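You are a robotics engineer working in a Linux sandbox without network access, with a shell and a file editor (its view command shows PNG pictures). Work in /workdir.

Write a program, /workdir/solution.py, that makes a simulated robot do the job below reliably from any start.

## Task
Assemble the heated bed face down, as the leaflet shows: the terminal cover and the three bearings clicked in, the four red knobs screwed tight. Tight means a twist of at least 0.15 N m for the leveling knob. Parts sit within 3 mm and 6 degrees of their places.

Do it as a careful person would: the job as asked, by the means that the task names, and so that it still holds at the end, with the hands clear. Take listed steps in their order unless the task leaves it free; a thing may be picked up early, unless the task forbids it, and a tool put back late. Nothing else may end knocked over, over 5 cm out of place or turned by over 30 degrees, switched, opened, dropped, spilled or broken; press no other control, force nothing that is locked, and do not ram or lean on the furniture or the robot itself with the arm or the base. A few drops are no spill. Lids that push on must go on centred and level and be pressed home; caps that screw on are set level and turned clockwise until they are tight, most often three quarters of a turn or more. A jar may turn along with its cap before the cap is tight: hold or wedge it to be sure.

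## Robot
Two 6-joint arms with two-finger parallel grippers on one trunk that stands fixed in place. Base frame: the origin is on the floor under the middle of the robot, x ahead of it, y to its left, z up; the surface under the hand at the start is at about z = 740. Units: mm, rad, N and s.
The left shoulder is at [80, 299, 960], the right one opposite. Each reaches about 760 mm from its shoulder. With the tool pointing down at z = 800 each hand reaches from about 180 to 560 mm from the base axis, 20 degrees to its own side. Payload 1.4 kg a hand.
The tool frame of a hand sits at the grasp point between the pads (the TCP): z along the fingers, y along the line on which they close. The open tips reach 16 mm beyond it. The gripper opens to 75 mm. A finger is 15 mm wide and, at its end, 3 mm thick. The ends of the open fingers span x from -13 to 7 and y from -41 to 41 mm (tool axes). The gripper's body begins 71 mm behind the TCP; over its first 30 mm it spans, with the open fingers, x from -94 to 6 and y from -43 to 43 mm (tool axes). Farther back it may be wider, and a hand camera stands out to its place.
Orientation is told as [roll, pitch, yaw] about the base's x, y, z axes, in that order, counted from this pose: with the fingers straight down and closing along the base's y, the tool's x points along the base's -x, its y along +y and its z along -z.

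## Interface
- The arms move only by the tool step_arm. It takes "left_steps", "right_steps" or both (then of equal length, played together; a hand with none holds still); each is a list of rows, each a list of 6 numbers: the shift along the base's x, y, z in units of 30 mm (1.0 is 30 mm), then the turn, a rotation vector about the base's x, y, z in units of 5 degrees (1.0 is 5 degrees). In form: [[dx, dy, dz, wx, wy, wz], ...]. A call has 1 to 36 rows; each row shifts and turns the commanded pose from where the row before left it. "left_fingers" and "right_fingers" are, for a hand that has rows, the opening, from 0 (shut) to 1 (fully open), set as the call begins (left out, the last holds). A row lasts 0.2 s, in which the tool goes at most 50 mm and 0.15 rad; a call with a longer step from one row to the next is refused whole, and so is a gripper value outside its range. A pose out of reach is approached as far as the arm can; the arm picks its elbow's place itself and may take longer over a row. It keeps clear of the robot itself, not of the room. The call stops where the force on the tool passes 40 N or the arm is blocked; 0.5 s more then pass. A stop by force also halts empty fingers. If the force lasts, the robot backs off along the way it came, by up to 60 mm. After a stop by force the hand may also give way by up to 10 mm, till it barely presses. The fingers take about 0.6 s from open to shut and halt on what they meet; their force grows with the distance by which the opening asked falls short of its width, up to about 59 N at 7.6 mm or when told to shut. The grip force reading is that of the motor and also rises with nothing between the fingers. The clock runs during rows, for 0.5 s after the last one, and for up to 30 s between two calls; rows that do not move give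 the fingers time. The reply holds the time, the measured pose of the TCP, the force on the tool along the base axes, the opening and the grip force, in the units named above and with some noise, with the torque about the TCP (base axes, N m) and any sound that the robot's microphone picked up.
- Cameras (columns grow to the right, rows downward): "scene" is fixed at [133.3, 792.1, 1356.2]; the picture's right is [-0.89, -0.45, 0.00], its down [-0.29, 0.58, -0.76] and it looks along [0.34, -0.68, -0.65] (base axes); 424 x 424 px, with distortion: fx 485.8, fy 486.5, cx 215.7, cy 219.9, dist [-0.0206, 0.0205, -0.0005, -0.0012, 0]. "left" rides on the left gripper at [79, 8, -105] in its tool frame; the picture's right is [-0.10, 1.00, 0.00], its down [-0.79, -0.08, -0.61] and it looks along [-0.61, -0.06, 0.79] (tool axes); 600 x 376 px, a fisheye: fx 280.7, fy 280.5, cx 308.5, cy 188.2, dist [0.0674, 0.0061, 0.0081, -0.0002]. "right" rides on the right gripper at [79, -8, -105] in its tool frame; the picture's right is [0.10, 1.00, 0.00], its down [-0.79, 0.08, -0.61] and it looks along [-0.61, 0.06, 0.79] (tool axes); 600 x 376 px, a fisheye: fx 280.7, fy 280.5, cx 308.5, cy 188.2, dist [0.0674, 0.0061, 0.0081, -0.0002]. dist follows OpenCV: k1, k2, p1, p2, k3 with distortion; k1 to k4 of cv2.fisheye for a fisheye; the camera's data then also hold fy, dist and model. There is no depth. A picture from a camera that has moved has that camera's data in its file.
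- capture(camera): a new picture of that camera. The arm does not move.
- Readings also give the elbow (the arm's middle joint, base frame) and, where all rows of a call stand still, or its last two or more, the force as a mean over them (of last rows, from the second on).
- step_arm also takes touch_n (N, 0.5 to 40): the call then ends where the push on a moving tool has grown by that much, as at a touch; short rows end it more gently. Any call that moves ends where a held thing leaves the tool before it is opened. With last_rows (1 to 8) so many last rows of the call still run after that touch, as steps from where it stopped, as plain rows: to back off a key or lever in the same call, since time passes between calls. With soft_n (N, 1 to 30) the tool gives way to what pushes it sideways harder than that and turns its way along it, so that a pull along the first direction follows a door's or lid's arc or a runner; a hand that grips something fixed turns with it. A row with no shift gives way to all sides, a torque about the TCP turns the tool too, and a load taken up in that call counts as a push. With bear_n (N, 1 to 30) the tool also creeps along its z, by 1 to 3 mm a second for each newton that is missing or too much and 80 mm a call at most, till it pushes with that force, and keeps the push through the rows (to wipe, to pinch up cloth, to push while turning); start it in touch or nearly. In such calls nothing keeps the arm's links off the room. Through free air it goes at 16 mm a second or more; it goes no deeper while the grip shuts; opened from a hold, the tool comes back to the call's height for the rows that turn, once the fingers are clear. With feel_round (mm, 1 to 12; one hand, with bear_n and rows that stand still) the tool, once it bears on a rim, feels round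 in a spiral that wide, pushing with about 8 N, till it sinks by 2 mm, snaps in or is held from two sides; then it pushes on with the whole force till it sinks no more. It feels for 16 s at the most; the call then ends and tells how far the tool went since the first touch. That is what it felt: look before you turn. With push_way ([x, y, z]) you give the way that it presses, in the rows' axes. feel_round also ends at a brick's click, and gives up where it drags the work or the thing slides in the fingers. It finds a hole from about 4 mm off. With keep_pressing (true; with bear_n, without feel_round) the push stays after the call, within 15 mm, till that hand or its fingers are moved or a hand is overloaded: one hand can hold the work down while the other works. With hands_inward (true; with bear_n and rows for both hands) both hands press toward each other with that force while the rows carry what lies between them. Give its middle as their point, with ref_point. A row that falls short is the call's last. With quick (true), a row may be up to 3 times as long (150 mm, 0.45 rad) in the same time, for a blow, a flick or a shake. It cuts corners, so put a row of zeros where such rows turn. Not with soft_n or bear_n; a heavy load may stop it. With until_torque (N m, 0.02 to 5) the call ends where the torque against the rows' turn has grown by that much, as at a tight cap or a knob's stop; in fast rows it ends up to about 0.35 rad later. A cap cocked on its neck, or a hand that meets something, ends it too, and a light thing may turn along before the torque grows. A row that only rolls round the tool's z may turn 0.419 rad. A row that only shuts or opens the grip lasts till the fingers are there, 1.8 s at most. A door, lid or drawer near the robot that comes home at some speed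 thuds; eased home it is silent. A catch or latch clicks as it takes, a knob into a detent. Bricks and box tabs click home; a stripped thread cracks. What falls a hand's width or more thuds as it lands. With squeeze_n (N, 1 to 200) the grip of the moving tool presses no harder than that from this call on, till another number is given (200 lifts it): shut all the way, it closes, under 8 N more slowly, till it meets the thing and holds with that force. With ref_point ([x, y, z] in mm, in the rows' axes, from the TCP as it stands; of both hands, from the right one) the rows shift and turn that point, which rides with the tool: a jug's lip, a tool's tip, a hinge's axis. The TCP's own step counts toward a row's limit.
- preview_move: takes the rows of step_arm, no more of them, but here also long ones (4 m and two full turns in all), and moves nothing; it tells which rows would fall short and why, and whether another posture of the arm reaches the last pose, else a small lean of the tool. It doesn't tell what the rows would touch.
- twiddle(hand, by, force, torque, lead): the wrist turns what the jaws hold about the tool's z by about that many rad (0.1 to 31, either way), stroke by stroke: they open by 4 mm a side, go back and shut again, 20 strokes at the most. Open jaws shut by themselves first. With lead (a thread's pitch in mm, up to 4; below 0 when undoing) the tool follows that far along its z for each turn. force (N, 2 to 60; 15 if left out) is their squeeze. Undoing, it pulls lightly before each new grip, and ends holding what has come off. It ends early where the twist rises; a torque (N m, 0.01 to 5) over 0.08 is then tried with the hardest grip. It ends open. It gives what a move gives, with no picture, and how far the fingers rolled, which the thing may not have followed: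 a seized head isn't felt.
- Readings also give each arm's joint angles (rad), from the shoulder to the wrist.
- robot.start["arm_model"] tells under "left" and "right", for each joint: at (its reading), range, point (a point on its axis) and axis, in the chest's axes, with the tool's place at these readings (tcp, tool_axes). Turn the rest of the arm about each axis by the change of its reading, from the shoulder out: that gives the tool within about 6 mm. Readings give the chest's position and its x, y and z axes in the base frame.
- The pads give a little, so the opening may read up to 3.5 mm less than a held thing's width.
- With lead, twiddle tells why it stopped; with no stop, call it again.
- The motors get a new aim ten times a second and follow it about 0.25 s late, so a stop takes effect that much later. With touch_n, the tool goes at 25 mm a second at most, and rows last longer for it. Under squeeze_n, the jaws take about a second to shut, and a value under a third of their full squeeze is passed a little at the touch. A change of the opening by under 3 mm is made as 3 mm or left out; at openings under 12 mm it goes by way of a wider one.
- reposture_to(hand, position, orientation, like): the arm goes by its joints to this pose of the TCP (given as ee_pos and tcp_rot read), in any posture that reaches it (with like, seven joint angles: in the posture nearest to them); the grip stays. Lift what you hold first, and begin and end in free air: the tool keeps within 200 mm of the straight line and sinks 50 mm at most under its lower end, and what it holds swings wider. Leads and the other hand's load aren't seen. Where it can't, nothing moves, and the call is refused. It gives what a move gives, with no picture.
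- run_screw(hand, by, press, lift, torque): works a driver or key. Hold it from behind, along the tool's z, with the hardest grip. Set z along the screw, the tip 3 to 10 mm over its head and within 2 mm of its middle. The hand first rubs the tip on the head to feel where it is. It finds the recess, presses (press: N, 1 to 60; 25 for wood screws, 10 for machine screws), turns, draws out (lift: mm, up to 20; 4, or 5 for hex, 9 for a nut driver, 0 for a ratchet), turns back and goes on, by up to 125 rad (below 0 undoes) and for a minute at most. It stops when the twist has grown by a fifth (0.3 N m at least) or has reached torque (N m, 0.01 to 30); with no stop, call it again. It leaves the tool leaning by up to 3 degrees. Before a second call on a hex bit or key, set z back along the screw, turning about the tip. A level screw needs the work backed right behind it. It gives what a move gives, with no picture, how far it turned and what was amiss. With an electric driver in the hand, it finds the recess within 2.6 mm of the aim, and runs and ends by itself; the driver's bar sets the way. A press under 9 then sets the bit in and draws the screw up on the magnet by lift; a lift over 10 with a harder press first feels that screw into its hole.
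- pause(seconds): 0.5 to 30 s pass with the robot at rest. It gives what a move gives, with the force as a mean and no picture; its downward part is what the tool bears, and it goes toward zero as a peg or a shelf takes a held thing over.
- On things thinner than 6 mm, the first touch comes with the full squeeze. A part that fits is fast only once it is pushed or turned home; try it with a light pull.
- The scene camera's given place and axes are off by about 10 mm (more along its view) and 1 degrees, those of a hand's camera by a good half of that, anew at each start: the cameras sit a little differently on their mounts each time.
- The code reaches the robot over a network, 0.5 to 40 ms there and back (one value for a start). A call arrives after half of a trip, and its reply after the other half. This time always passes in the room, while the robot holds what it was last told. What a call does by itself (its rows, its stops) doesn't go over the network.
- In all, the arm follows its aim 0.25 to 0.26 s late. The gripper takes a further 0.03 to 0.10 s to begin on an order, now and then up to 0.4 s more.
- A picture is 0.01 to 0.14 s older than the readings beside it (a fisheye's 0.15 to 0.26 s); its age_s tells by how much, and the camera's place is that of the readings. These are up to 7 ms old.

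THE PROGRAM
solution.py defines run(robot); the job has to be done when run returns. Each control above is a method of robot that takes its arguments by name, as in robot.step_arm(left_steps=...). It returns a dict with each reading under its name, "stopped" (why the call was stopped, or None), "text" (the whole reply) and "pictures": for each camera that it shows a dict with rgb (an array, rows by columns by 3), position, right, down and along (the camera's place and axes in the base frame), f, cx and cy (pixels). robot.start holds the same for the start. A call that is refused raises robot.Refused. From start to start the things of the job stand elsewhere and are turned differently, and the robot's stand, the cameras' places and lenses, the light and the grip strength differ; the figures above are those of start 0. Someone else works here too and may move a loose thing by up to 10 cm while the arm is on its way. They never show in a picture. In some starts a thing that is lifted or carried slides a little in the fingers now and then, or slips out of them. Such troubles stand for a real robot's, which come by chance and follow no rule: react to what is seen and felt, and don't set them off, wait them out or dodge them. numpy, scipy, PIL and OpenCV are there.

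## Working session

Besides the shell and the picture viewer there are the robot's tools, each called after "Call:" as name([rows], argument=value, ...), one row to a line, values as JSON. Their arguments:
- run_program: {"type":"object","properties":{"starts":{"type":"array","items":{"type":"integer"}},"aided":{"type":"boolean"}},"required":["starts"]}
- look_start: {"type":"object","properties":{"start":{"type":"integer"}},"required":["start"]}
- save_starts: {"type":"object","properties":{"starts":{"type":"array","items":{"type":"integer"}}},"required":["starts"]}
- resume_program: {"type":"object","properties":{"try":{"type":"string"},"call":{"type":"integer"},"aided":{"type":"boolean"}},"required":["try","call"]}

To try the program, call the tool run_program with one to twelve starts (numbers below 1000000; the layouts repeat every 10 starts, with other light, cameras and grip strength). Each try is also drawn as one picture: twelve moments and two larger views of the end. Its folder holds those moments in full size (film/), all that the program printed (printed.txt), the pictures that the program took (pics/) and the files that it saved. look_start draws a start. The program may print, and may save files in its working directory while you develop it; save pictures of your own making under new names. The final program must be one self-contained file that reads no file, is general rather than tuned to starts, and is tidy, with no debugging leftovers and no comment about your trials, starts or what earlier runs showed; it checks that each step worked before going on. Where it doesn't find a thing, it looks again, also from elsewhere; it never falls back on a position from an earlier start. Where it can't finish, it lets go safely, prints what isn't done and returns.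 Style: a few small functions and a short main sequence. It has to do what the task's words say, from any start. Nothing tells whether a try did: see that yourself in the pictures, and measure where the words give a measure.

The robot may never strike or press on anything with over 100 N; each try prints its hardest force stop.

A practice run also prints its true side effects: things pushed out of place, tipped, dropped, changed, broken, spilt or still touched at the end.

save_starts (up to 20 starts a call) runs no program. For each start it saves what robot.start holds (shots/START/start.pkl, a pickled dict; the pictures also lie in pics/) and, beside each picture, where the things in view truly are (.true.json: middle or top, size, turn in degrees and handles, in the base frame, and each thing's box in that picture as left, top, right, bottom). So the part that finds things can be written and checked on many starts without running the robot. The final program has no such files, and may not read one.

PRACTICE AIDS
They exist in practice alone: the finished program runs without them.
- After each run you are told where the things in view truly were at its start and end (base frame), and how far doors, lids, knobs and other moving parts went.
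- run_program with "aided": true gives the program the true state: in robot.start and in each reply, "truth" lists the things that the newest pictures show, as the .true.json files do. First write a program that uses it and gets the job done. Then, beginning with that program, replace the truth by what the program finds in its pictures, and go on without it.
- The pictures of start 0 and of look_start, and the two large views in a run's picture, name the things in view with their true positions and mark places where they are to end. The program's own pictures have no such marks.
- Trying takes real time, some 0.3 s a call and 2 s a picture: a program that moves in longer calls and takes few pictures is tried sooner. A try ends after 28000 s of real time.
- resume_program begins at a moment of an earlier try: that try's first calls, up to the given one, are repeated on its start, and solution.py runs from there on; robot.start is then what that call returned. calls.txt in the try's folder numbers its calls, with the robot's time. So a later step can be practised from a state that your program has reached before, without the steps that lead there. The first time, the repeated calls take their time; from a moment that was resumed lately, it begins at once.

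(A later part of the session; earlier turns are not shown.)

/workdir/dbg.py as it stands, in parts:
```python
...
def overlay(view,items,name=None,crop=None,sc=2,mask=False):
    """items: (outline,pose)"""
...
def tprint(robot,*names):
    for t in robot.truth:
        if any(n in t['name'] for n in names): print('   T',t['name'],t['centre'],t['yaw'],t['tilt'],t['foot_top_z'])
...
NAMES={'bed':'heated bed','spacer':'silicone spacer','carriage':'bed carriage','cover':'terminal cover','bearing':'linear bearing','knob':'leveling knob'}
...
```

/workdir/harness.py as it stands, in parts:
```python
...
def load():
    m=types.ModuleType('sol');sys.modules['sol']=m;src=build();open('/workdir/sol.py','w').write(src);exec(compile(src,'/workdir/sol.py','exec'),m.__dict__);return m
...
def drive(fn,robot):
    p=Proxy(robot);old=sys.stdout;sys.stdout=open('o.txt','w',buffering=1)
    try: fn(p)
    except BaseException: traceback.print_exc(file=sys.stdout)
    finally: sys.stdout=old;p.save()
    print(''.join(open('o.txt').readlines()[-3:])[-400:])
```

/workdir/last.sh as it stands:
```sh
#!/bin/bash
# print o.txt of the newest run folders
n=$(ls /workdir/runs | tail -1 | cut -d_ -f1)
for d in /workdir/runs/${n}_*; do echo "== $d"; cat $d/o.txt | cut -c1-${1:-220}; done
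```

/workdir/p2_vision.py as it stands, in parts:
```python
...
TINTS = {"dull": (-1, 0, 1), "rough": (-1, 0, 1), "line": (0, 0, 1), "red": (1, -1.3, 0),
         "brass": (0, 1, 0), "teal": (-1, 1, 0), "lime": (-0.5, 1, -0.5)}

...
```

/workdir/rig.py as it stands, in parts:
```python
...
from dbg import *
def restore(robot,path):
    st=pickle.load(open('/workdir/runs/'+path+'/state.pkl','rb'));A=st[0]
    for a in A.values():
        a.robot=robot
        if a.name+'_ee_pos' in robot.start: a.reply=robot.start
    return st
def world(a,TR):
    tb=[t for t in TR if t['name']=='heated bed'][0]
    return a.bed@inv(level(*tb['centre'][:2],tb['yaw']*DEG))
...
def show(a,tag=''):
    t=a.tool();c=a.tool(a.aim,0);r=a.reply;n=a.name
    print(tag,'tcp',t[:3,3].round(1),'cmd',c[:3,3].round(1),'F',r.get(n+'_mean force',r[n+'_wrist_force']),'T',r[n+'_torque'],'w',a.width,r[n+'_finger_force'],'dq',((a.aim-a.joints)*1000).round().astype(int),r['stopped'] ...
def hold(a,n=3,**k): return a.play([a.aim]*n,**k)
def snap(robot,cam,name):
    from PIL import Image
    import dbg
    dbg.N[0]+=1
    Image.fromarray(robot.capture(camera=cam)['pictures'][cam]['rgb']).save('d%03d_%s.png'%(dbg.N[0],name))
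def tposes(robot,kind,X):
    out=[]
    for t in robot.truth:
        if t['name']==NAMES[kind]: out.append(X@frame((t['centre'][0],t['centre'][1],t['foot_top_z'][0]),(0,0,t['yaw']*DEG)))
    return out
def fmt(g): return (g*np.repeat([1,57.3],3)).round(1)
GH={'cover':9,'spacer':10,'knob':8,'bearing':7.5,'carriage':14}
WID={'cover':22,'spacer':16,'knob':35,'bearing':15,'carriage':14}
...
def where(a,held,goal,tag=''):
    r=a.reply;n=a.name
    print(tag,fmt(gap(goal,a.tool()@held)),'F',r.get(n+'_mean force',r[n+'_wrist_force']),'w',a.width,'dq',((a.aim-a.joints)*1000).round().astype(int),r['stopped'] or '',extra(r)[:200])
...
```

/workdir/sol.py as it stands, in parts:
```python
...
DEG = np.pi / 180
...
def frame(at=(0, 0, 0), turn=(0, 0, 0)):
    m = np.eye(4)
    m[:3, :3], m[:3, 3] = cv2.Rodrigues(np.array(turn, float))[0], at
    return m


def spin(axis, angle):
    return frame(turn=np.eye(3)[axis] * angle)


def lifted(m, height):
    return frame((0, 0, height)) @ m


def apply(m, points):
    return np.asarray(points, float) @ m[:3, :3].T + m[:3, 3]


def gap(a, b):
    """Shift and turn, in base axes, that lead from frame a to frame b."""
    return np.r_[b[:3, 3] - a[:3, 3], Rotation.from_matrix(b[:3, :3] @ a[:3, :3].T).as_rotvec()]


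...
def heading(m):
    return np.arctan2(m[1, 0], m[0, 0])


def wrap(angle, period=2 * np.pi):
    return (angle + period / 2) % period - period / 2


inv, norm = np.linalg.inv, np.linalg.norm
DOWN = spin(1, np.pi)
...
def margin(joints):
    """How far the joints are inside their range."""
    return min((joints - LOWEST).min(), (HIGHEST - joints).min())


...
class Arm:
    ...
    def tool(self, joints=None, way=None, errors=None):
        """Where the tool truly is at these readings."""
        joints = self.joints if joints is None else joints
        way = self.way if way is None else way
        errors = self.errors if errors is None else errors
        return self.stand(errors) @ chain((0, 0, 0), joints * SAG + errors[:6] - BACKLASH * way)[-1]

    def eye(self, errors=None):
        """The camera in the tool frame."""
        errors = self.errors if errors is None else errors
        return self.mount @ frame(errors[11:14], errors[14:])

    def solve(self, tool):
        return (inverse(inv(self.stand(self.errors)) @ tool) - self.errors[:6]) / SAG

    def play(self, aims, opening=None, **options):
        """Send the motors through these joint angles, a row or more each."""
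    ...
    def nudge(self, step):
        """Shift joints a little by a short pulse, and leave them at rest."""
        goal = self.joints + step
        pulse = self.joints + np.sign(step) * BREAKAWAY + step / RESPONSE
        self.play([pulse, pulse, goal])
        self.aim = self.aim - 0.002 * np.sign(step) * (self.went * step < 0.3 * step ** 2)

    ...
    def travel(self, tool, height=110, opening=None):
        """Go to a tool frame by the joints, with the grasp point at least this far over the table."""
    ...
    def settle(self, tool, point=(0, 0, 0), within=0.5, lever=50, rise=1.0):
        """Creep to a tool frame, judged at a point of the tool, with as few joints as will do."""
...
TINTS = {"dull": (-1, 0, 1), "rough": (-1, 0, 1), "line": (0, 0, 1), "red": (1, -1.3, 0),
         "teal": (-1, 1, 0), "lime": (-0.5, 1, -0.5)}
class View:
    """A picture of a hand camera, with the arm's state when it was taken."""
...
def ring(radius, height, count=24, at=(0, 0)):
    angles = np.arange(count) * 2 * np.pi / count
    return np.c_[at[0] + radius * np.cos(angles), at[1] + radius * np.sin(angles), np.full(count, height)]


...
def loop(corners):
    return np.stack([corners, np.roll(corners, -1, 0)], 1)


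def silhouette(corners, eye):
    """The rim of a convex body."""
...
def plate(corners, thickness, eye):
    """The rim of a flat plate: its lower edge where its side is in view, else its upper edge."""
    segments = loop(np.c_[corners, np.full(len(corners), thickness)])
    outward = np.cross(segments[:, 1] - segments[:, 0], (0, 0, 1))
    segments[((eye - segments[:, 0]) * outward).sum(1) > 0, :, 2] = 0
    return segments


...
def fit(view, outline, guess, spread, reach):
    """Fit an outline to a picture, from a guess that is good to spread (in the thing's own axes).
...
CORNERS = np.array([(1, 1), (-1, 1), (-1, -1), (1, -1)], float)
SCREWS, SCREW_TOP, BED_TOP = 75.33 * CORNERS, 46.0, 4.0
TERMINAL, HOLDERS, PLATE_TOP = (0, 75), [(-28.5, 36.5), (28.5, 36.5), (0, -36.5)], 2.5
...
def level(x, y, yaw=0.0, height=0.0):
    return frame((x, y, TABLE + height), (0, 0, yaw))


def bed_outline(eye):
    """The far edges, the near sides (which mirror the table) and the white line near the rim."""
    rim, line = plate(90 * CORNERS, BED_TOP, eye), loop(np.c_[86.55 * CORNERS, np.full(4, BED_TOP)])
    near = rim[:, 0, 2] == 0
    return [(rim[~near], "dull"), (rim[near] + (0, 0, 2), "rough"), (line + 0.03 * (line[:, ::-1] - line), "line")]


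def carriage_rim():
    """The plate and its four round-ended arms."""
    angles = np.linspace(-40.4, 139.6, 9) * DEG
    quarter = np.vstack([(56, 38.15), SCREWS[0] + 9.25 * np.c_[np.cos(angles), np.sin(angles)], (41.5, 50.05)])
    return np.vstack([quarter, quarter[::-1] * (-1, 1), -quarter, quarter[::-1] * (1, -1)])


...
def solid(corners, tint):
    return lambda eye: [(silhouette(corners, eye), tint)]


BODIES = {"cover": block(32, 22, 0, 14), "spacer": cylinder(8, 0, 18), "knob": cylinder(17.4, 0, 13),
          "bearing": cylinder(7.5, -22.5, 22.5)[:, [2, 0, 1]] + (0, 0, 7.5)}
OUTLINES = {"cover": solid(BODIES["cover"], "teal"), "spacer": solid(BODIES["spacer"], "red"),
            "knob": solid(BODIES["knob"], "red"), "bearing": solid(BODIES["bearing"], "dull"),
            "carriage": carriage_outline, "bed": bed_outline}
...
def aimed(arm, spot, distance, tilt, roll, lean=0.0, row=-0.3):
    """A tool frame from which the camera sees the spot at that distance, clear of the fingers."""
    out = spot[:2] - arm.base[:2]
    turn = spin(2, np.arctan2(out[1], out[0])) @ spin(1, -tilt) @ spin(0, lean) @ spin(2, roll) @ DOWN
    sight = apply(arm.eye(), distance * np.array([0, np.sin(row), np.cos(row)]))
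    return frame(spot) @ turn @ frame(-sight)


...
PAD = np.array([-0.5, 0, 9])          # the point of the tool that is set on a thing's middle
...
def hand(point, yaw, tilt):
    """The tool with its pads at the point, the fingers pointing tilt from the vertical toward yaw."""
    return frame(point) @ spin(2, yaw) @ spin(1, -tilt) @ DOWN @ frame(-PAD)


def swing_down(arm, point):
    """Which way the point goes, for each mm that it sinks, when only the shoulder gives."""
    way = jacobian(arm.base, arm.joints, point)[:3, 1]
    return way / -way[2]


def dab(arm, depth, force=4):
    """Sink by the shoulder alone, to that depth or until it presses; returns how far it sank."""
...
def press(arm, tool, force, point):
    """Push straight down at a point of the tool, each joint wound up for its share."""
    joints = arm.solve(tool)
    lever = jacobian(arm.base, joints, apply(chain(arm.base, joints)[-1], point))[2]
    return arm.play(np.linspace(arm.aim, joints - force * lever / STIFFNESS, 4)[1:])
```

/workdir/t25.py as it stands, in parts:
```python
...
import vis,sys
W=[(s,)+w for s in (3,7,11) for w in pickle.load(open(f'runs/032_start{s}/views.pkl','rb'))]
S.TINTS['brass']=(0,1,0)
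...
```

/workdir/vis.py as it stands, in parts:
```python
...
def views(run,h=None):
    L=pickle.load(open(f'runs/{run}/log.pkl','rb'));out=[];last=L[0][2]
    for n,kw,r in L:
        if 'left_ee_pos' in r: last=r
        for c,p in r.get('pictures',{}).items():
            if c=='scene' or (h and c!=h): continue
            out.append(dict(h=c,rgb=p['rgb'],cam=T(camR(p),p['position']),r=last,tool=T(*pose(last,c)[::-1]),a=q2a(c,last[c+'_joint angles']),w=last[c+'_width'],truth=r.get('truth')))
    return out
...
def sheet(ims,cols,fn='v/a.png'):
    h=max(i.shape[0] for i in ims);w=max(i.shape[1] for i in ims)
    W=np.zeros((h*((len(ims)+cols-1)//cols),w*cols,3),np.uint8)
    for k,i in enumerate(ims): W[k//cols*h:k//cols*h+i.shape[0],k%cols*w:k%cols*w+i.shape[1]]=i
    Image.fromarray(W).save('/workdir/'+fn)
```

```bash
cd /workdir && python3 - <<'E'
s=open('/workdir/p3_things.py').read()
old=s[s.index('def bed_outline'):s.index('def carriage_rim')]
new='''def bed_outline(eye):
    """The rim (whose sides mirror the table) for a first fit, and the white line near it for the last."""
    rim, line = plate(90 * CORNERS, BED_TOP, eye), loop(np.c_[86.55 * CORNERS, np.full(4, BED_TOP)])
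    rim[rim[:, 0, 2] == 0, :, 2] = 2
    return [(rim, "rough"), (line + 0.03 * (line[:, ::-1] - line), "line")]


'''
s=s.replace(old,new)
open('/workdir/p3_things.py','w').write(s)
E
cat >> rig.py <<'E'
def flat(b): return level(*b[:2,3],heading(b))
def look(a,kind,held,bed,outline=bed_outline,tag=None,h=0):
    v=View(a);b0=lifted(flat(bed),h);b,s=fit(v,outline,b0,(5,5,.8,.003,.003,.03),7)
    q,s2=(v.tool@held,0) if kind=='bearing' else fit(v,OUTLINES[kind],v.tool@held,(.3,.3,.3,.003,.003,.01),3)
    print('   look bed',fmt(gap(b0,b)),round(s,2),'hand',fmt(gap(v.tool@held,q))[:3],round(s2,2))
    if tag: overlay(v,[(OUTLINES[kind],q),(outline,b)],tag,sc=2,mask=True)
    return b,held,v
def set_on(a,kind,held,bed,seat,entry,tol,tries=6,outline=bed_outline,fix=1,deep=6,lever=20,h=0):
    a.travel(lifted(bed@seat,entry+14)@inv(held))
    bed,held,v=look(a,kind,held,bed,outline,'over',h)
    a.line(lifted(bed@seat,entry+5)@inv(held),5)
    for n in range(tries):
        for k in range(3):
            door=bed@frame((0,0,entry))@seat;arc=swing_down(a,door[:3,3])
            m=a.settle(frame(-2.5*arc)@door@inv(held),held[:3,3],tol,lever=lever,rise=.45)
            bed,held,v=look(a,kind,held,bed,outline,None,h)
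            door=bed@frame((0,0,entry))@seat;g=gap(door,a.tool()@held);c=g[:3]+arc*g[2]
            print('  settle %.2f'%m,'miss',c[:2].round(2),'h %.1f'%g[2],'turn',fmt(g)[3:])
            if norm(c)<tol and g[2]>.3: break
        d=dab(a,g[2]+deep+1)-g[2];where(a,held,door,' DAB %.1f'%d)
        if d>deep: return bed,held,True
        b,_,v=look(a,kind,held,bed,outline,'touch',h);r=inv(b)@a.tool()@held;print('   in touch',(r[:3,3]-seat[:3,3]-(0,0,entry)).round(2));tprint(a.robot,NAMES[kind] if kind in('cover','carriage') else 'xx')
        ray=inv(b)[:3,:3]@((a.tool()@held)[:3,3]-v.camera[:3,3]);e=r[2,3]-seat[2,3]-entry
        held=inv(a.tool())@b@frame(-ray/ray[2]*e*fix)@r
        a.play([a.joints]*2);a.nudge(-np.eye(6)[1]*.008)
    return bed,held,False
def az(a,p): return np.arctan2(p[1]-a.base[1],p[0]-a.base[0])
def rad(a,p): return norm(np.array(p[:2])-a.base[:2])
def refind(a,kind,pose,X):
    for _ in range(2):
        a.travel(aimed(a,pose[:3,3],220,np.clip((rad(a,pose[:3,3])-400)/300,0,.7),0));View(a)
        pose=min((p for p in tposes(a.robot,kind,X) if p[2,3]<742),key=lambda p:norm(p[:2,3]-pose[:2,3]))
    return pose
def dpick(a,kind,pose,yaw,tilt,squeeze=4,vis=True,X=None):
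    robot=a.robot
    g=lambda p:hand(apply(p,(0,0,GH[kind])),yaw+(wrap(heading(p)-heading(pose)) if kind in('cover','bearing','carriage') else 0),tilt)
    a.travel(lifted(g(pose),35),opening=WID[kind]+22)
    v=View(a);p=pose;sy=.1 if kind!='spacer' else 1e-4
    if vis:
        p,s=max((fit(v,OUTLINES[kind],pose@spin(2,y*DEG),(6,6,.3,.003,.003,sy),8) for y in ((0,10,20) if kind=='knob' else (0,))),key=lambda r:r[1]);print(kind,'hover',fmt(gap(pose,p)),round(s,2))
        if s<.5 and X is not None:
            q=refind(a,kind,pose,X);return dpick(a,kind,frame(q[:3,3]-pose[:3,3])@pose,yaw,tilt,squeeze,vis)
    a.line(g(p),8);m=a.settle(g(p),PAD,1.0)
    hold(a,5,opening=WID[kind]-squeeze);show(a,'shut')
    v=View(a);q=p
    if vis:
        q,s=max((fit(v,OUTLINES[kind],flat(p)@spin(2,y*DEG),(3,3,.5,.003,.003,sy),5) for y in ((0,10,20) if kind=='knob' else (0,))),key=lambda r:r[1]);print('held',fmt(gap(flat(p),q)),round(s,2))
        q2,s=fit(v,OUTLINES[kind],q,(3,3,5,.003,.003,sy),3);print('free z',fmt(gap(q,q2)),round(s,2))
    overlay(v,[(OUTLINES[kind],q)],'held',crop=(240,100,380,240),sc=4,mask=True)
    held=inv(v.tool)@q
    print('pad in part',apply(inv(held),PAD).round(1))
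    a.line(lifted(a.tool(),25),8)
    return held
E
cat > solution.py <<'E'
import sys
sys.path.insert(0,'/workdir')
import harness,pickle,time
S=harness.load()
from sol import *
from dbg import *
from rig import *
def main(robot):
    A,V,TR=restore(robot,'032_start0');a=A['left'];X=world(a,TR);bed=a.bed
    pose=X@level(523,428,69*DEG)
    yaw=heading(pose)-np.pi/2;WID['cover']=32
    held=dpick(a,'cover',pose,yaw,24*DEG,10)
    seat=frame((0,75,BED_TOP),(0,0,np.pi))
    bed,held,ok=set_on(a,'cover',held,bed,seat,10,.35)
    goal=bed@seat;T=goal@inv(held);pt=held[:3,3]
    snap(robot,'left','in');tprint(robot,'cover','heated')
    for f in (3,6,10,15,20,25,30):
        if a.reply.get('heard'): break
        press(a,T,f,pt);where(a,held,goal,'F%d'%f)
    snap(robot,'left','pushed');tprint(robot,'cover','heated')
    a.play([a.solve(T)]*2);hold(a,4,opening=45);a.line(lifted(T,60));snap(robot,'left','done');tprint(robot,'cover','heated')
    for (x,y),k in zip([(471,228),(310,474),(309,434),(638,140)],(0,1,2,3)):
        pose=X@level(x,y);s=apply(bed,(*SCREWS[k],BED_TOP))
        r=max(rad(a,pose[:3,3]),rad(a,s));tilt=np.clip((r-440)/4.3,10,45)*DEG
        print('--- spacer',k,r,tilt/DEG)
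        held=dpick(a,'spacer',pose,az(a,pose[:3,3]),tilt,8,X=X)
        seat=frame((*SCREWS[k],BED_TOP),(0,0,az(a,s)-az(a,pose[:3,3])+heading(pose)-heading(bed)))
        bed,held,ok=set_on(a,'spacer',held,bed,seat,42,.5,5,fix=.6)
        goal=bed@seat;T=goal@inv(held)
        a.line(lifted(T,4),4);where(a,held,goal,1)
        hold(a,4,opening=30);a.line(lifted(T,70));snap(robot,'left','done');tprint(robot,'heated')
    a.travel(frame((250,a.side*420,950))@DOWN)
    pickle.dump((A,V,TR,bed),open('state.pkl','wb'));print('\n\n\n')
def run(robot): harness.drive(main,robot)
E
```

```text
(no output)
```

Call:
resume_program(try="032_start0", call=84, aided=true)

```text
start 0: the program ran to its end; ended at 395 s after 197 calls; force stops 0; side effects: none; picture: runs/034_start0/film.png
truly, at the start (base frame, mm): heated bed middle [470.0, 100.0, 763.0], turned -90.0 degrees; silicone spacer middle [638.0, 140.0, 749.0], turned -167.0 degrees; silicone spacer middle [310.0, 474.0, 749.0], turned 56.0 degrees; silicone spacer middle [471.0, 228.0, 749.0], turned -121.0 degrees; silicone spacer middle [309.0, 434.0, 749.0], turned 115.0 degrees; bed carriage middle [441.0, -232.0, 752.0], turned -83.0 degrees; terminal cover middle [523.0, 428.0, 747.0], turned 69.0 degrees; linear bearing middle [402.0, 329.0, 747.0], turned -77.0 degrees; linear bearing middle [315.0, 232.0, 747.0], turned -21.0 degrees; linear bearing middle [602.0, 303.0, 747.0], turned -72.0 degrees; leveling knob middle [331.0, 20.0, 746.0], turned 42.0 degrees; leveling knob middle [534.0, -90.0, 746.0], turned 155.0 degrees; leveling knob middle [459.0, -67.0, 746.0], turned 168.0 degrees; leveling knob middle [296.0, -202.0, 746.0], turned -168.0 degrees; bearing rest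 middle [505.0, 310.0, 748.0], turned -90.0 degrees
truly, at the end (base frame, mm): heated bed middle [470.0, 100.0, 763.0], turned -90.0 degrees; silicone spacer middle [395.0, 26.0, 753.0], turned 169.0 degrees; silicone spacer middle [545.0, 176.0, 753.0], turned 8.0 degrees; silicone spacer middle [545.0, 26.0, 753.0], turned -142.0 degrees; silicone spacer middle [395.0, 176.0, 753.0], turned 68.0 degrees; bed carriage middle [441.0, -232.0, 752.0], turned -83.0 degrees; terminal cover middle [545.0, 100.0, 751.0], turned 90.0 degrees; linear bearing middle [402.0, 329.0, 747.0], turned -77.0 degrees; linear bearing middle [315.0, 232.0, 747.0], turned -21.0 degrees; linear bearing middle [602.0, 303.0, 747.0], turned -72.0 degrees; leveling knob middle [331.0, 20.0, 746.0], turned 42.0 degrees; leveling knob middle [534.0, -90.0, 746.0], turned 155.0 degrees; leveling knob middle [459.0, -67.0, 746.0], turned 168.0 degrees; leveling knob middle [296.0, -202.0, 746.0], turned -168.0 degrees; bearing rest middle [505.0, 310.0, 748.0], turned -90.0 degrees
```

```bash
cd /workdir && ./last.sh 150
```

```text
== /workdir/runs/034_start0
cover hover [ 0.9  0.1  0.2 -0.   0.   0.3] 1.0
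shut tcp [524.5 439.3 757.7] cmd [524.  438.5 757.6] F [-0.03, 0.1, 0.06] T [-0.01, -0.02, 0.0] w 31.1 53.1 dq [ 0  0  0  3  0 -1] None 
held [-0.4  0.9  0.3 -0.  -0.   0.3] 1.0
free z [-0.4  0.2  0.3  0.   0.  -0.1] 1.0
pad in part [-0.1 -1.1  9.4]
   look bed [ 1.5  2.4  0.2 -0.  -0.1  0.4] 0.91 hand [ 0. -0.  0.] 0.74
   look bed [-1.2 -1.7  0.4 -0.  -0.1 -0.2] 0.87 hand [-0.1  0.   0. ] 0.66
  settle 0.75 miss [1.9  1.83] h 0.7 turn [-0.4  0.2  0.7]
   look bed [ 0.4  0.   0.5 -0.  -0.2  0.1] 0.87 hand [-0.1 -0.   0. ] 0.8
  settle 0.85 miss [ 0.23 -0.26] h 0.8 turn [-1.1  0.8 -0.1]
 DAB 9.7 [-0.7  0.3 -9.7 -0.9  1.2 -0.1] F [-5.2, 2.3, 3.3] w 31.1 dq [ 0 43 -1 14 -1  1]  
   T heated bed [470.0, 100.0, 763.0] -90.0 0 [740.0, 786.0]
   T terminal cover [545.0, 100.0, 753.0] 90.0 1 [745.0, 760.0]
F3 [-0.6 -0.2  0.8 -0.8  1.  -0.2] F [6.8, -2.4, 3.4] w 31.1 dq [-7 12 31 -9 22  2]  
F6 [-0.8 -0.1  0.2 -0.7  0.7 -0.2] F [5.1, -2.3, 6.2] w 31.1 dq [-5 35 30 19 15  0]  
F10 [-1.3  0.2 -0.5 -0.5  0.7 -0.2] F [4.6, -3.2, 10.2] w 31.1 dq [-4 60 41 42 11  1]  
F15 [-2.   0.8 -1.8 -0.4  0.8 -0.2] F [4.3, -3.0, 13.7] w 31.1 dq [-4 91 54 71  8  0]  
F20 [-3.7  1.9 -3.7 -0.1  0.9 -0.1] F [1.7, -2.7, 18.1] w 31.1 dq [ -3 123  63 101   2   0]  heard: snap
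   T heated bed [470.0, 100.0, 763.0] -90.0 0 [740.0, 786.0]
   T terminal cover [545.0, 100.0, 751.0] 90.0 1 [744.0, 758.0]
   T heated bed [470.0, 100.0, 763.0] -90.0 0 [740.0, 786.0]
   T terminal cover [545.0, 100.0, 751.0] 90.0 0 [744.0, 758.0]
--- spacer 0 563.0445104624669 28.615002433131828
spacer hover [-0.1  0.7  0.   0.  -0.   0. ] 1.0
shut tcp [473.5 238.1 758.9] cmd [473.3 238.5 758.8] F [-1.94, -0.47, -0.06] T [0.03, 0.0, 0.01] w 14.0 45.6 dq [0 0 0 0 0 0] None 
held [-0.3  0.2  0.2 -0.  -0.   0. ] 0.96
free z [-0.9  0.2  0.6 -0.  -0.   0. ] 1.0
pad in part [ 0.1 -0.1 11.1]
   look bed [ 0.4 -0.2  0.  -0.1 -0.1  0. ] 0.83 hand [-0.   0.1 -0.1] 1.0
   look bed [ 0.1  0.   0.  -0.1 -0.1 -0.1] 0.85 hand [-0.1  0.1 -0.1] 1.0
  settle 0.68 miss [-0.21  0.28] h 3.8 turn [-0.7  0.2 -0.1]
 DAB 12.5 [ -1.4   1.3 -12.6  -0.2   1.   -0. ] F [0.3, 1.0, 2.9] w 14.0 dq [ 0 36 -9 21 -2 -2]  
1 [-0.7  1.2  5.  -0.3  0.4  0. ] F [-2.3, 1.6, 0.4] w 14.0 dq [-2  2  0 -5  6  0]  
   T heated bed [470.0, 100.0, 763.0] -90.0 0 [740.0, 786.0]
--- spacer 1 507.6538073360129 15.733443566514628
spacer hover [-0.1 -0.1  0.   0.   0.  -0. ] 1.0
shut tcp [312.  478.5 759. ] cmd [310.9 478.2 758.6] F [-0.74, -0.48, 0.09] T [0.01, -0.04, -0.01] w 13.9 47.4 dq [ 0  1  1  2  0 -1] None 
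held [-0.2 -0.3  0.   0.  -0.  -0. ] 0.96
free z [-0.2 -0.1  0.2  0.  -0.  -0. ] 1.0
pad in part [ 1.6  1.  10.5]
   look bed [ 0.8  0.8  0.  -0.  -0.1  0.3] 0.86 hand [-0.  0. -0.] 0.71
   look bed [-1.5 -1.5  0.1 -0.1 -0.1 -0.2] 0.86 hand [-0.  0. -0.] 0.67
  settle 0.45 miss [1.1  1.81] h 1.8 turn [-0.4 -0.4  0. ]
   look bed [ 0.2  0.4  0.2 -0.  -0.1 -0.1] 0.86 hand [-0.  0. -0.] 0.67
  settle 0.47 miss [ 0.1 -0.3] h 1.8 turn [-1.  -0.2  0.1]
 DAB 8.4 [-1.6  0.2 -8.4 -0.8  0.6  0.1] F [-1.3, 0.3, 2.6] w 13.8 dq [-1 30 -4  8  0  0]  
1 [-0.3  0.   4.9 -0.3  0.1  0.1] F [-4.3, 1.6, 0.3] w 13.8 dq [-1  2  0 -2  4 -1]  
   T heated bed [470.0, 100.0, 763.0] -90.0 0 [740.0, 786.0]
--- spacer 2 362.97375666317316 10.0
spacer hover [ 0.  -0.5  0.  -0.  -0.  -0. ] 1.0
shut tcp [311.2 438.9 758.9] cmd [310.8 438.6 758.8] F [-0.85, -0.04, 0.0] T [-0.02, 0.01, 0.04] w 15.0 43.1 dq [ 0  0  0  1 -2 -2] None 
held [-0.5  0.4  0.1 -0.   0.  -0. ] 0.91
free z [-0.3 -0.1  0.3  0.  -0.   0. ] 1.0
pad in part [ 0.6  0.3 10.1]
   look bed [-0.2 -0.  -0.1  0.   0.   0.1] 0.95 hand [-0.1  0.  -0. ] 0.83
   look bed [-0.1  0.6 -0.1  0.   0.   0. ] 0.94 hand [-0.1  0.   0. ] 0.91
  settle 0.59 miss [-0.26 -0.53] h 3.6 turn [-0.7 -0.1  0.1]
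   look bed [ 0.5  0.4 -0.2  0.  -0.   0. ] 0.95 hand [-0.  0.  0.] 0.91
  settle 0.28 miss [-0.23 -0.25] h 2.2 turn [-0.6  0.1 -0.2]
 DAB 9.5 [-1.7  0.3 -9.6 -0.   1.2 -0.3] F [-1.6, 1.0, 3.2] w 15.0 dq [ 1 29  0 13 -3 -2]  
1 [-0.7  0.7  4.3 -0.2  0.1  0.3] F [1.2, -0.2, 0.6] w 15.0 dq [-2  2 -3  1  2 -2]  
   T heated bed [470.0, 100.0, 763.0] -90.0 0 [740.0, 786.0]
--- spacer 3 605.4349038744185 38.4732334591671
spacer hover [ 1.9  0.6  0.2  0.  -0.  -0. ] 1.0
shut tcp [643.3 153.9 757.5] cmd [643.  154.4 757.2] F [1.72, -0.77, 0.46] T [0.04, 0.07, 0.05] w 14.4 45.0 dq [0 0 0 3 0 3] None 
held [-1.2 -0.1 -0.   0.  -0.   0. ] 0.28
free z [-0.4  0.6  0.4  0.  -0.  -0. ] 0.32
pad in part [ 1.5  0.4 10.8]
   look bed [-1.2 -0.5  0.1 -0.  -0.1 -0.1] 0.74 hand [0.1 0.  0.2] 0.44
   look bed [-0.2 -0.6  0.1 -0.  -0.  -0.2] 0.67 hand [0.  0.  0.1] 0.36
  settle 0.58 miss [-0.11  0.76] h 3.5 turn [-0.6  0.2 -0.4]
   look bed [ 0.   0.3  0.2  0.  -0.1  0.1] 0.67 hand [0.  0.  0.1] 0.32
  settle 0.59 miss [-0.56  0.19] h 3.6 turn [-0.8  0.4 -0.6]
   look bed [ 0.2  0.5  0.1  0.  -0.1  0. ] 0.66 hand [0.  0.  0.1] 0.32
  settle 0.66 miss [-0.74 -0.26] h 3.8 turn [-0.9  0.4 -0.3]
 DAB 9.3 [-1.2 -0.1 -9.4 -0.3  1.2 -0.3] F [-2.2, 1.5, 2.7] w 14.3 dq [ 0 27  0 19 -1  0]  
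1 [-0.8 -0.3  4.7 -0.3  0.2 -0.2] F [0.4, 0.8, -0.7] w 14.3 dq [-1  2 -2  0  6  0]  
   T heated bed [470.0, 100.0, 763.0] -90.0 0 [740.0, 786.0]
```

```bash
cd /workdir
cat > t26.py <<'E'
import harness,pickle;S=harness.load()
from sol import *
from dbg import *
from rig import fmt,ortho
import vis,sys
W=[(s,)+w for s in (3,7,11) for w in pickle.load(open(f'runs/032_start{s}/views.pkl','rb')) if w[0]=='bearing']
S.TINTS['dark']=(0,-1,0)
def outl(eye):
    a=np.arange(0,360,3)*DEG;n=np.c_[0*a,np.cos(a),np.sin(a)];v=(0,0,7.5)-eye;v/=norm(v)
    sky=a[(n@v<0)&(v[2]-2*(n@v)*n[:,2]>0)]
    arc=np.linspace(sky.min(),sky.max(),7)
    P=np.array([(x,7.5*np.cos(t),7.5+7.5*np.sin(t)) for x in(-22.5,22.5) for t in arc])
    band=silhouette(P,eye);side=np.sign(eye[0])
    if abs(eye[0])<22.5+.25*norm(eye): return [(band,'dull')]
    end=ring(6.5,22.5*side)[:,[2,0,1]]+(0,0,7.5)
    return [(band[(band[:,:,0]*side<0).any(1)],'dull'),(silhouette(end,eye),'dark')]
ims=[]
for s,k,p,v in W:
    q,sh=fit(v,outl,p,(8,8,.05,.001,.001,.1),8);print(s,fmt(gap(p,q))[[0,1,5]],(inv(p)@q)[:2,3].round(1),round(sh,2))
    ims.append(overlay(v,[(outl,q)],crop='auto',sc=3))
    rb=v.rgb[...,0]-v.rgb[...,2];v.rgb=np.repeat(rb[...,None]*2,3,2);ims.append(overlay(v,[(outl,q)],crop='auto',sc=3))
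vis.sheet([im for k,im in enumerate(ims) if (k//2)%3==0][:20],5)
E
python3 t26.py
```

```text
3 [-5.   2.1  0.2] [-3.2  4.4] 0.47
3 [-4.6 -0.6 -0.4] [-4.2  1.9] 0.55
3 [-3.9  1.3  1.5] [-2.7  3.1] 0.67
3 [-4.   1.7  1.2] [-2.6  3.6] 0.62
7 [ 1.6  0.3 -0.6] [ 0.1 -1.6] 0.8
7 [ 0.4 -0.6 -0.7] [-0.6 -0.3] 0.78
7 [ 0.6 -0.3 -0.3] [-0.3 -0.6] 0.86
7 [ 1.5 -2.2 -0. ] [-2.4 -1.2] 0.72
7 [ 3.1  1.8 -1.1] [-1.7  3.1] 0.57
7 [ 2.2 -1.7  0.1] [1.8 2.1] 0.75
7 [ 3.1 -1.2 -1.5] [1.2 3.1] 0.66
7 [ 2.  -2.  -1.4] [2.1 1.9] 0.85
7 [2.7 1.5 0.9] [-1.9  2.4] 0.62
7 [ 2.5 -1.3  0.3] [0.9 2.7] 0.93
7 [ 1.9 -1.5  0.1] [1.2 2.1] 0.94
7 [ 1.7 -0.9 -0.1] [0.6 1.9] 0.9
11 [-2.   2.2  1. ] [-2.9 -0.7] 0.67
11 [-3.2  1.5  1.5] [-2.9 -2.2] 0.56
11 [-2.5  0.7 -0.9] [-1.8 -1.9] 0.71
11 [-2.4  1.1 -0.4] [-2.1 -1.6] 0.58
11 [-1.   1.5 -1.4] [-1.1 -1.3] 0.55
11 [-0.4  0.4 -1. ] [-0.2 -0.5] 0.57
11 [-1.   1.5 -0.8] [-1.1 -1.4] 0.54
11 [-0.9  0.9  0.4] [-0.6 -1.1] 0.5
11 [-0.6  2.3  0.2] [-1.2 -2.1] 0.85
11 [-0.8  0.5 -0.2] [ 0.3 -0.9] 0.84
11 [-2.   0.1 -0.7] [ 1.4 -1.5] 0.77
11 [-1.9 -1.  -1.1] [ 2.  -0.6] 0.58
```

View /workdir/v/a.png

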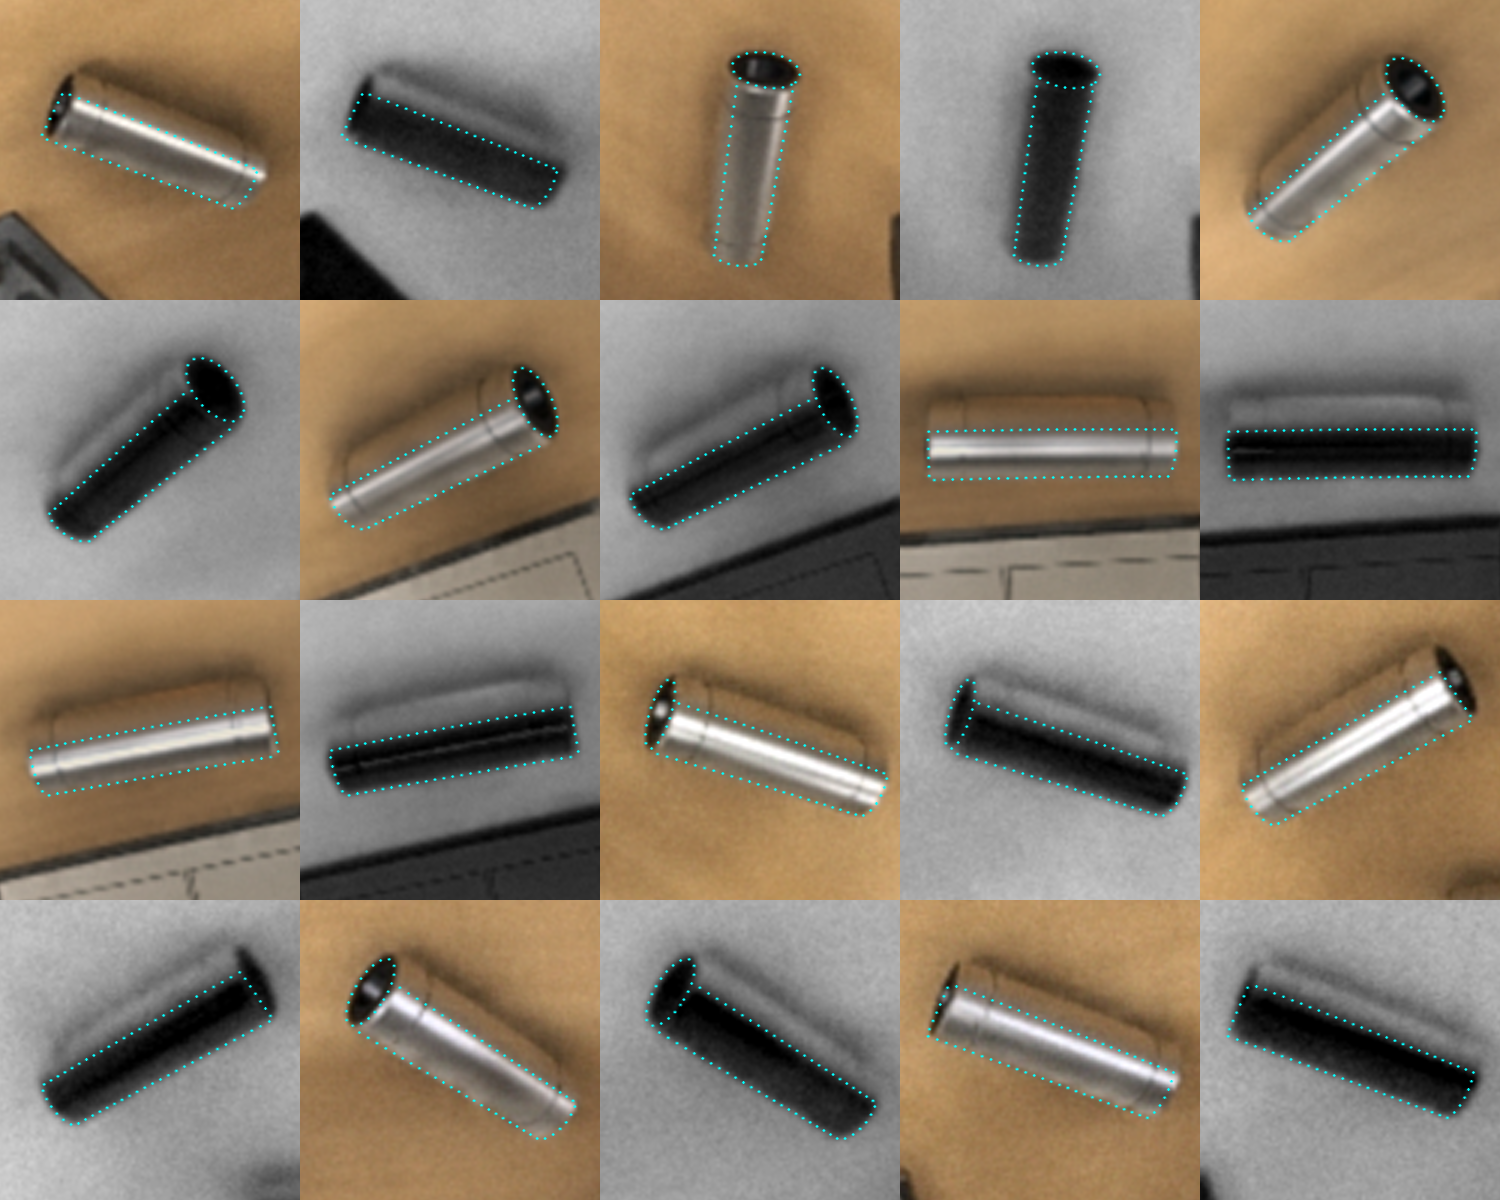

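```bash
cd /workdir && python3 - <<'E'
s=open('/workdir/p3_things.py').read()
s=s.replace('''BODIES = {"cover"''','''def bearing_outline(eye):
    """The band of the steel that doesn't mirror the table, and the dark end if it is in view."""
    angles, sight = np.arange(0, 360, 3) * DEG, ((0, 0, 7.5) - eye) / norm((0, 0, 7.5) - eye)
    facing = sight[1] * np.cos(angles) + sight[2] * np.sin(angles)
    sky = angles[(facing < 0) & (sight[2] > 2 * facing * np.sin(angles))]
    band = silhouette(np.array([(x, 7.5 * np.cos(angle), 7.5 + 7.5 * np.sin(angle)) for x in (-22.5, 22.5)
                                for angle in np.linspace(sky[0], sky[-1], 7)]), eye)
    if abs(eye[0]) < 22.5 + 0.25 * norm(eye):
        return [(band, "dull")]
    end = ring(6.5, 22.5 * np.sign(eye[0]))[:, [2, 0, 1]] + (0, 0, 7.5)
    return [(band[(band[..., 0] * eye[0] < 0).any(1)], "dull"), (silhouette(end, eye), "dark")]


BODIES = {"cover"''')
s=s.replace('''"bearing": solid(BODIES["bearing"], "dull"),''','''"bearing": bearing_outline,''')
open('/workdir/p3_things.py','w').write(s)
s=open('/workdir/p2_vision.py').read()
s=s.replace('''"brass": (0, 1, 0), ''','''"brass": (0, 1, 0), "dark": (0, -1, 0), ''')
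open('/workdir/p2_vision.py','w').write(s)
E
cat >> p5_hands.py <<'E'


def strain(arm, tool):
    """How awkward a tool frame is for the arm; infinite where it can't be had."""
    joints, near = arm.solve(tool), apply(tool, [(40, 0, -166), (-44, 0, -70)])[:, 0]
    if margin(joints) < 0.06 or near[0] < 205 or near[1] < 255:
        return np.inf
    return (max(1.2 - joints[2], 0) / 0.35) ** 2 + (joints[4] / 0.7) ** 2 + (joints[5] / 1.6) ** 4
E
cat >> rig.py <<'E'
def plan(A,kind,pose,goals,yaws,lift=30):
    best=(np.inf,)
    for a in A:
      for tilt in np.arange(0,51,3)*DEG:
        for y in yaws:
          g=hand((0,0,GH[kind]),y,tilt);c0=max(strain(a,pose@g),strain(a,lifted(pose@g,35)))+((tilt-8*DEG)/(14*DEG))**2
          if c0>best[0]: continue
          for goal in goals:
            c=c0+max(strain(a,goal@g),strain(a,lifted(goal@g,lift)))
            if c<best[0]: best=(c,a,y,tilt,goal)
    print('plan',kind,round(best[0],1),best[1].name,round(best[2]/DEG),round(best[3]/DEG),best[1].solve(best[4]@hand((0,0,GH[kind]),best[2],best[3])).round(2))
    return best[1:]
def park(a): a.travel(frame((270,a.side*420,930))@DOWN)
E
cat > solution.py <<'E'
import sys
sys.path.insert(0,'/workdir')
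import harness,pickle,time
S=harness.load()
from sol import *
from dbg import *
from rig import *
def main(robot):
    A,V,TR,bed=restore(robot,'034_start0');X=world(A['left'],TR);bed=flat(bed)
    pose=X@level(441,-232,-83*DEG);seat=frame((0,0,22));GH['carriage']=17
    a,y,tilt,goal=plan(A.values(),'carriage',pose,[bed@seat],np.arange(4)*np.pi/2,45)
    WID['carriage']=14 if abs(np.sin(y))<.5 else 34
    held=dpick(a,'carriage',pose,heading(pose)+y,tilt,10,X=X)
    bed,held,ok=set_on(a,'carriage',held,bed,seat,24,.45,5,fix=.6,lever=90)
    goal=bed@seat;T=goal@inv(held)
    snap(robot,'scene','in');tprint(robot,'carriage','heated')
    a.line(lifted(T,2),3);where(a,held,goal,1)
    snap(robot,a.name,'in');tprint(robot,'carriage','heated')
    hold(a,4,opening=WID['carriage']+12);a.line(lifted(T,70));snap(robot,a.name,'done');tprint(robot,'carriage','heated')
    park(a);bed=flat(bed)
    pickle.dump((A,V,TR,bed),open('state.pkl','wb'));print('calls',len(robot.log)-1)
    GH['bearing']=8.5
    for (x,y,yaw),k in zip([(402,329,-77),(315,232,-21),(602,303,-72)],(2,0,1)):
        pose=X@level(x,y,yaw*DEG);s=frame((*HOLDERS[k],4.5));car=lifted(bed,22)
        a,y,tilt,goal=plan(A.values(),'bearing',pose,[car@s,car@s@spin(2,np.pi)],(0,np.pi))
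        held=dpick(a,'bearing',pose,heading(pose)+y,tilt,10,X=X);seat=inv(car)@goal
        car,held,ok=set_on(a,'bearing',held,car,seat,8,.5,1,outline=carriage_outline,fix=0,h=22,deep=30)
        goal=car@seat;T=goal@inv(held);pt=apply(held,(0,0,7.5))
        for f in (3,6,10,15,20,25,30,35):
            if a.reply.get('heard'): break
            press(a,T,f,pt);where(a,held,goal,'F%d'%f)
        snap(robot,a.name,'pushed');tprint(robot,'linear','heated','carriage')
        a.play([a.solve(T)]*2);hold(a,4,opening=24);a.line(lifted(T,60));snap(robot,a.name,'done');tprint(robot,'linear','carriage')
    park(a)
    pickle.dump((A,V,TR,bed),open('state2.pkl','wb'));print('\n\n\n')
def run(robot): harness.drive(main,robot)
E
sed -i 's|def restore(robot,path):|def restore(robot,path,f="state.pkl"):|; s|/state.pkl'"'"',|/'"'"'+f,|' rig.py; grep -n "def restore" -A2 rig.py
```

```text
4:def restore(robot,path,f="state.pkl"):
5-    st=pickle.load(open('/workdir/runs/'+path+'/'+f,'rb'));A=st[0]
6-    for a in A.values():
```

Call:
resume_program(try="034_start0", call=281, aided=true)

```text
start 0: the program ran to its end; ended at 829 s after 381 calls; force stops 1, the hardest at 41 N; side effects: none; picture: runs/035_start0/film.png
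truly, at the start (base frame, mm): heated bed middle [470.0, 100.0, 763.0], turned -90.0 degrees; silicone spacer middle [638.0, 140.0, 749.0], turned -167.0 degrees; silicone spacer middle [310.0, 474.0, 749.0], turned 56.0 degrees; silicone spacer middle [471.0, 228.0, 749.0], turned -121.0 degrees; silicone spacer middle [309.0, 434.0, 749.0], turned 115.0 degrees; bed carriage middle [441.0, -232.0, 752.0], turned -83.0 degrees; terminal cover middle [523.0, 428.0, 747.0], turned 69.0 degrees; linear bearing middle [402.0, 329.0, 747.0], turned -77.0 degrees; linear bearing middle [315.0, 232.0, 747.0], turned -21.0 degrees; linear bearing middle [602.0, 303.0, 747.0], turned -72.0 degrees; leveling knob middle [331.0, 20.0, 746.0], turned 42.0 degrees; leveling knob middle [534.0, -90.0, 746.0], turned 155.0 degrees; leveling knob middle [459.0, -67.0, 746.0], turned 168.0 degrees; leveling knob middle [296.0, -202.0, 746.0], turned -168.0 degrees; bearing rest middle [505.0, 310.0, 748.0], turned -90.0 degrees
truly, at the end (base frame, mm): heated bed middle [476.0, 97.0, 763.0], turned -90.0 degrees; silicone spacer middle [401.0, 22.0, 753.0], turned 177.0 degrees; silicone spacer middle [551.0, 173.0, 753.0], turned 9.0 degrees; silicone spacer middle [551.0, 23.0, 753.0], turned -140.0 degrees; silicone spacer middle [400.0, 172.0, 753.0], turned 69.0 degrees; bed carriage middle [471.0, 100.0, 798.0], turned -89.0 degrees; terminal cover middle [551.0, 97.0, 751.0], turned 90.0 degrees; linear bearing middle [435.0, 91.0, 801.0], turned -90.0 degrees; linear bearing middle [506.0, 129.0, 798.0], turned -89.0 degrees; linear bearing middle [506.0, 65.0, 801.0], turned -79.0 degrees; leveling knob middle [331.0, 20.0, 746.0], turned 42.0 degrees; leveling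 knob middle [534.0, -90.0, 746.0], turned 155.0 degrees; leveling knob middle [459.0, -67.0, 746.0], turned 168.0 degrees; leveling knob middle [296.0, -202.0, 746.0], turned -168.0 degrees; bearing rest middle [505.0, 310.0, 748.0], turned -90.0 degrees
```

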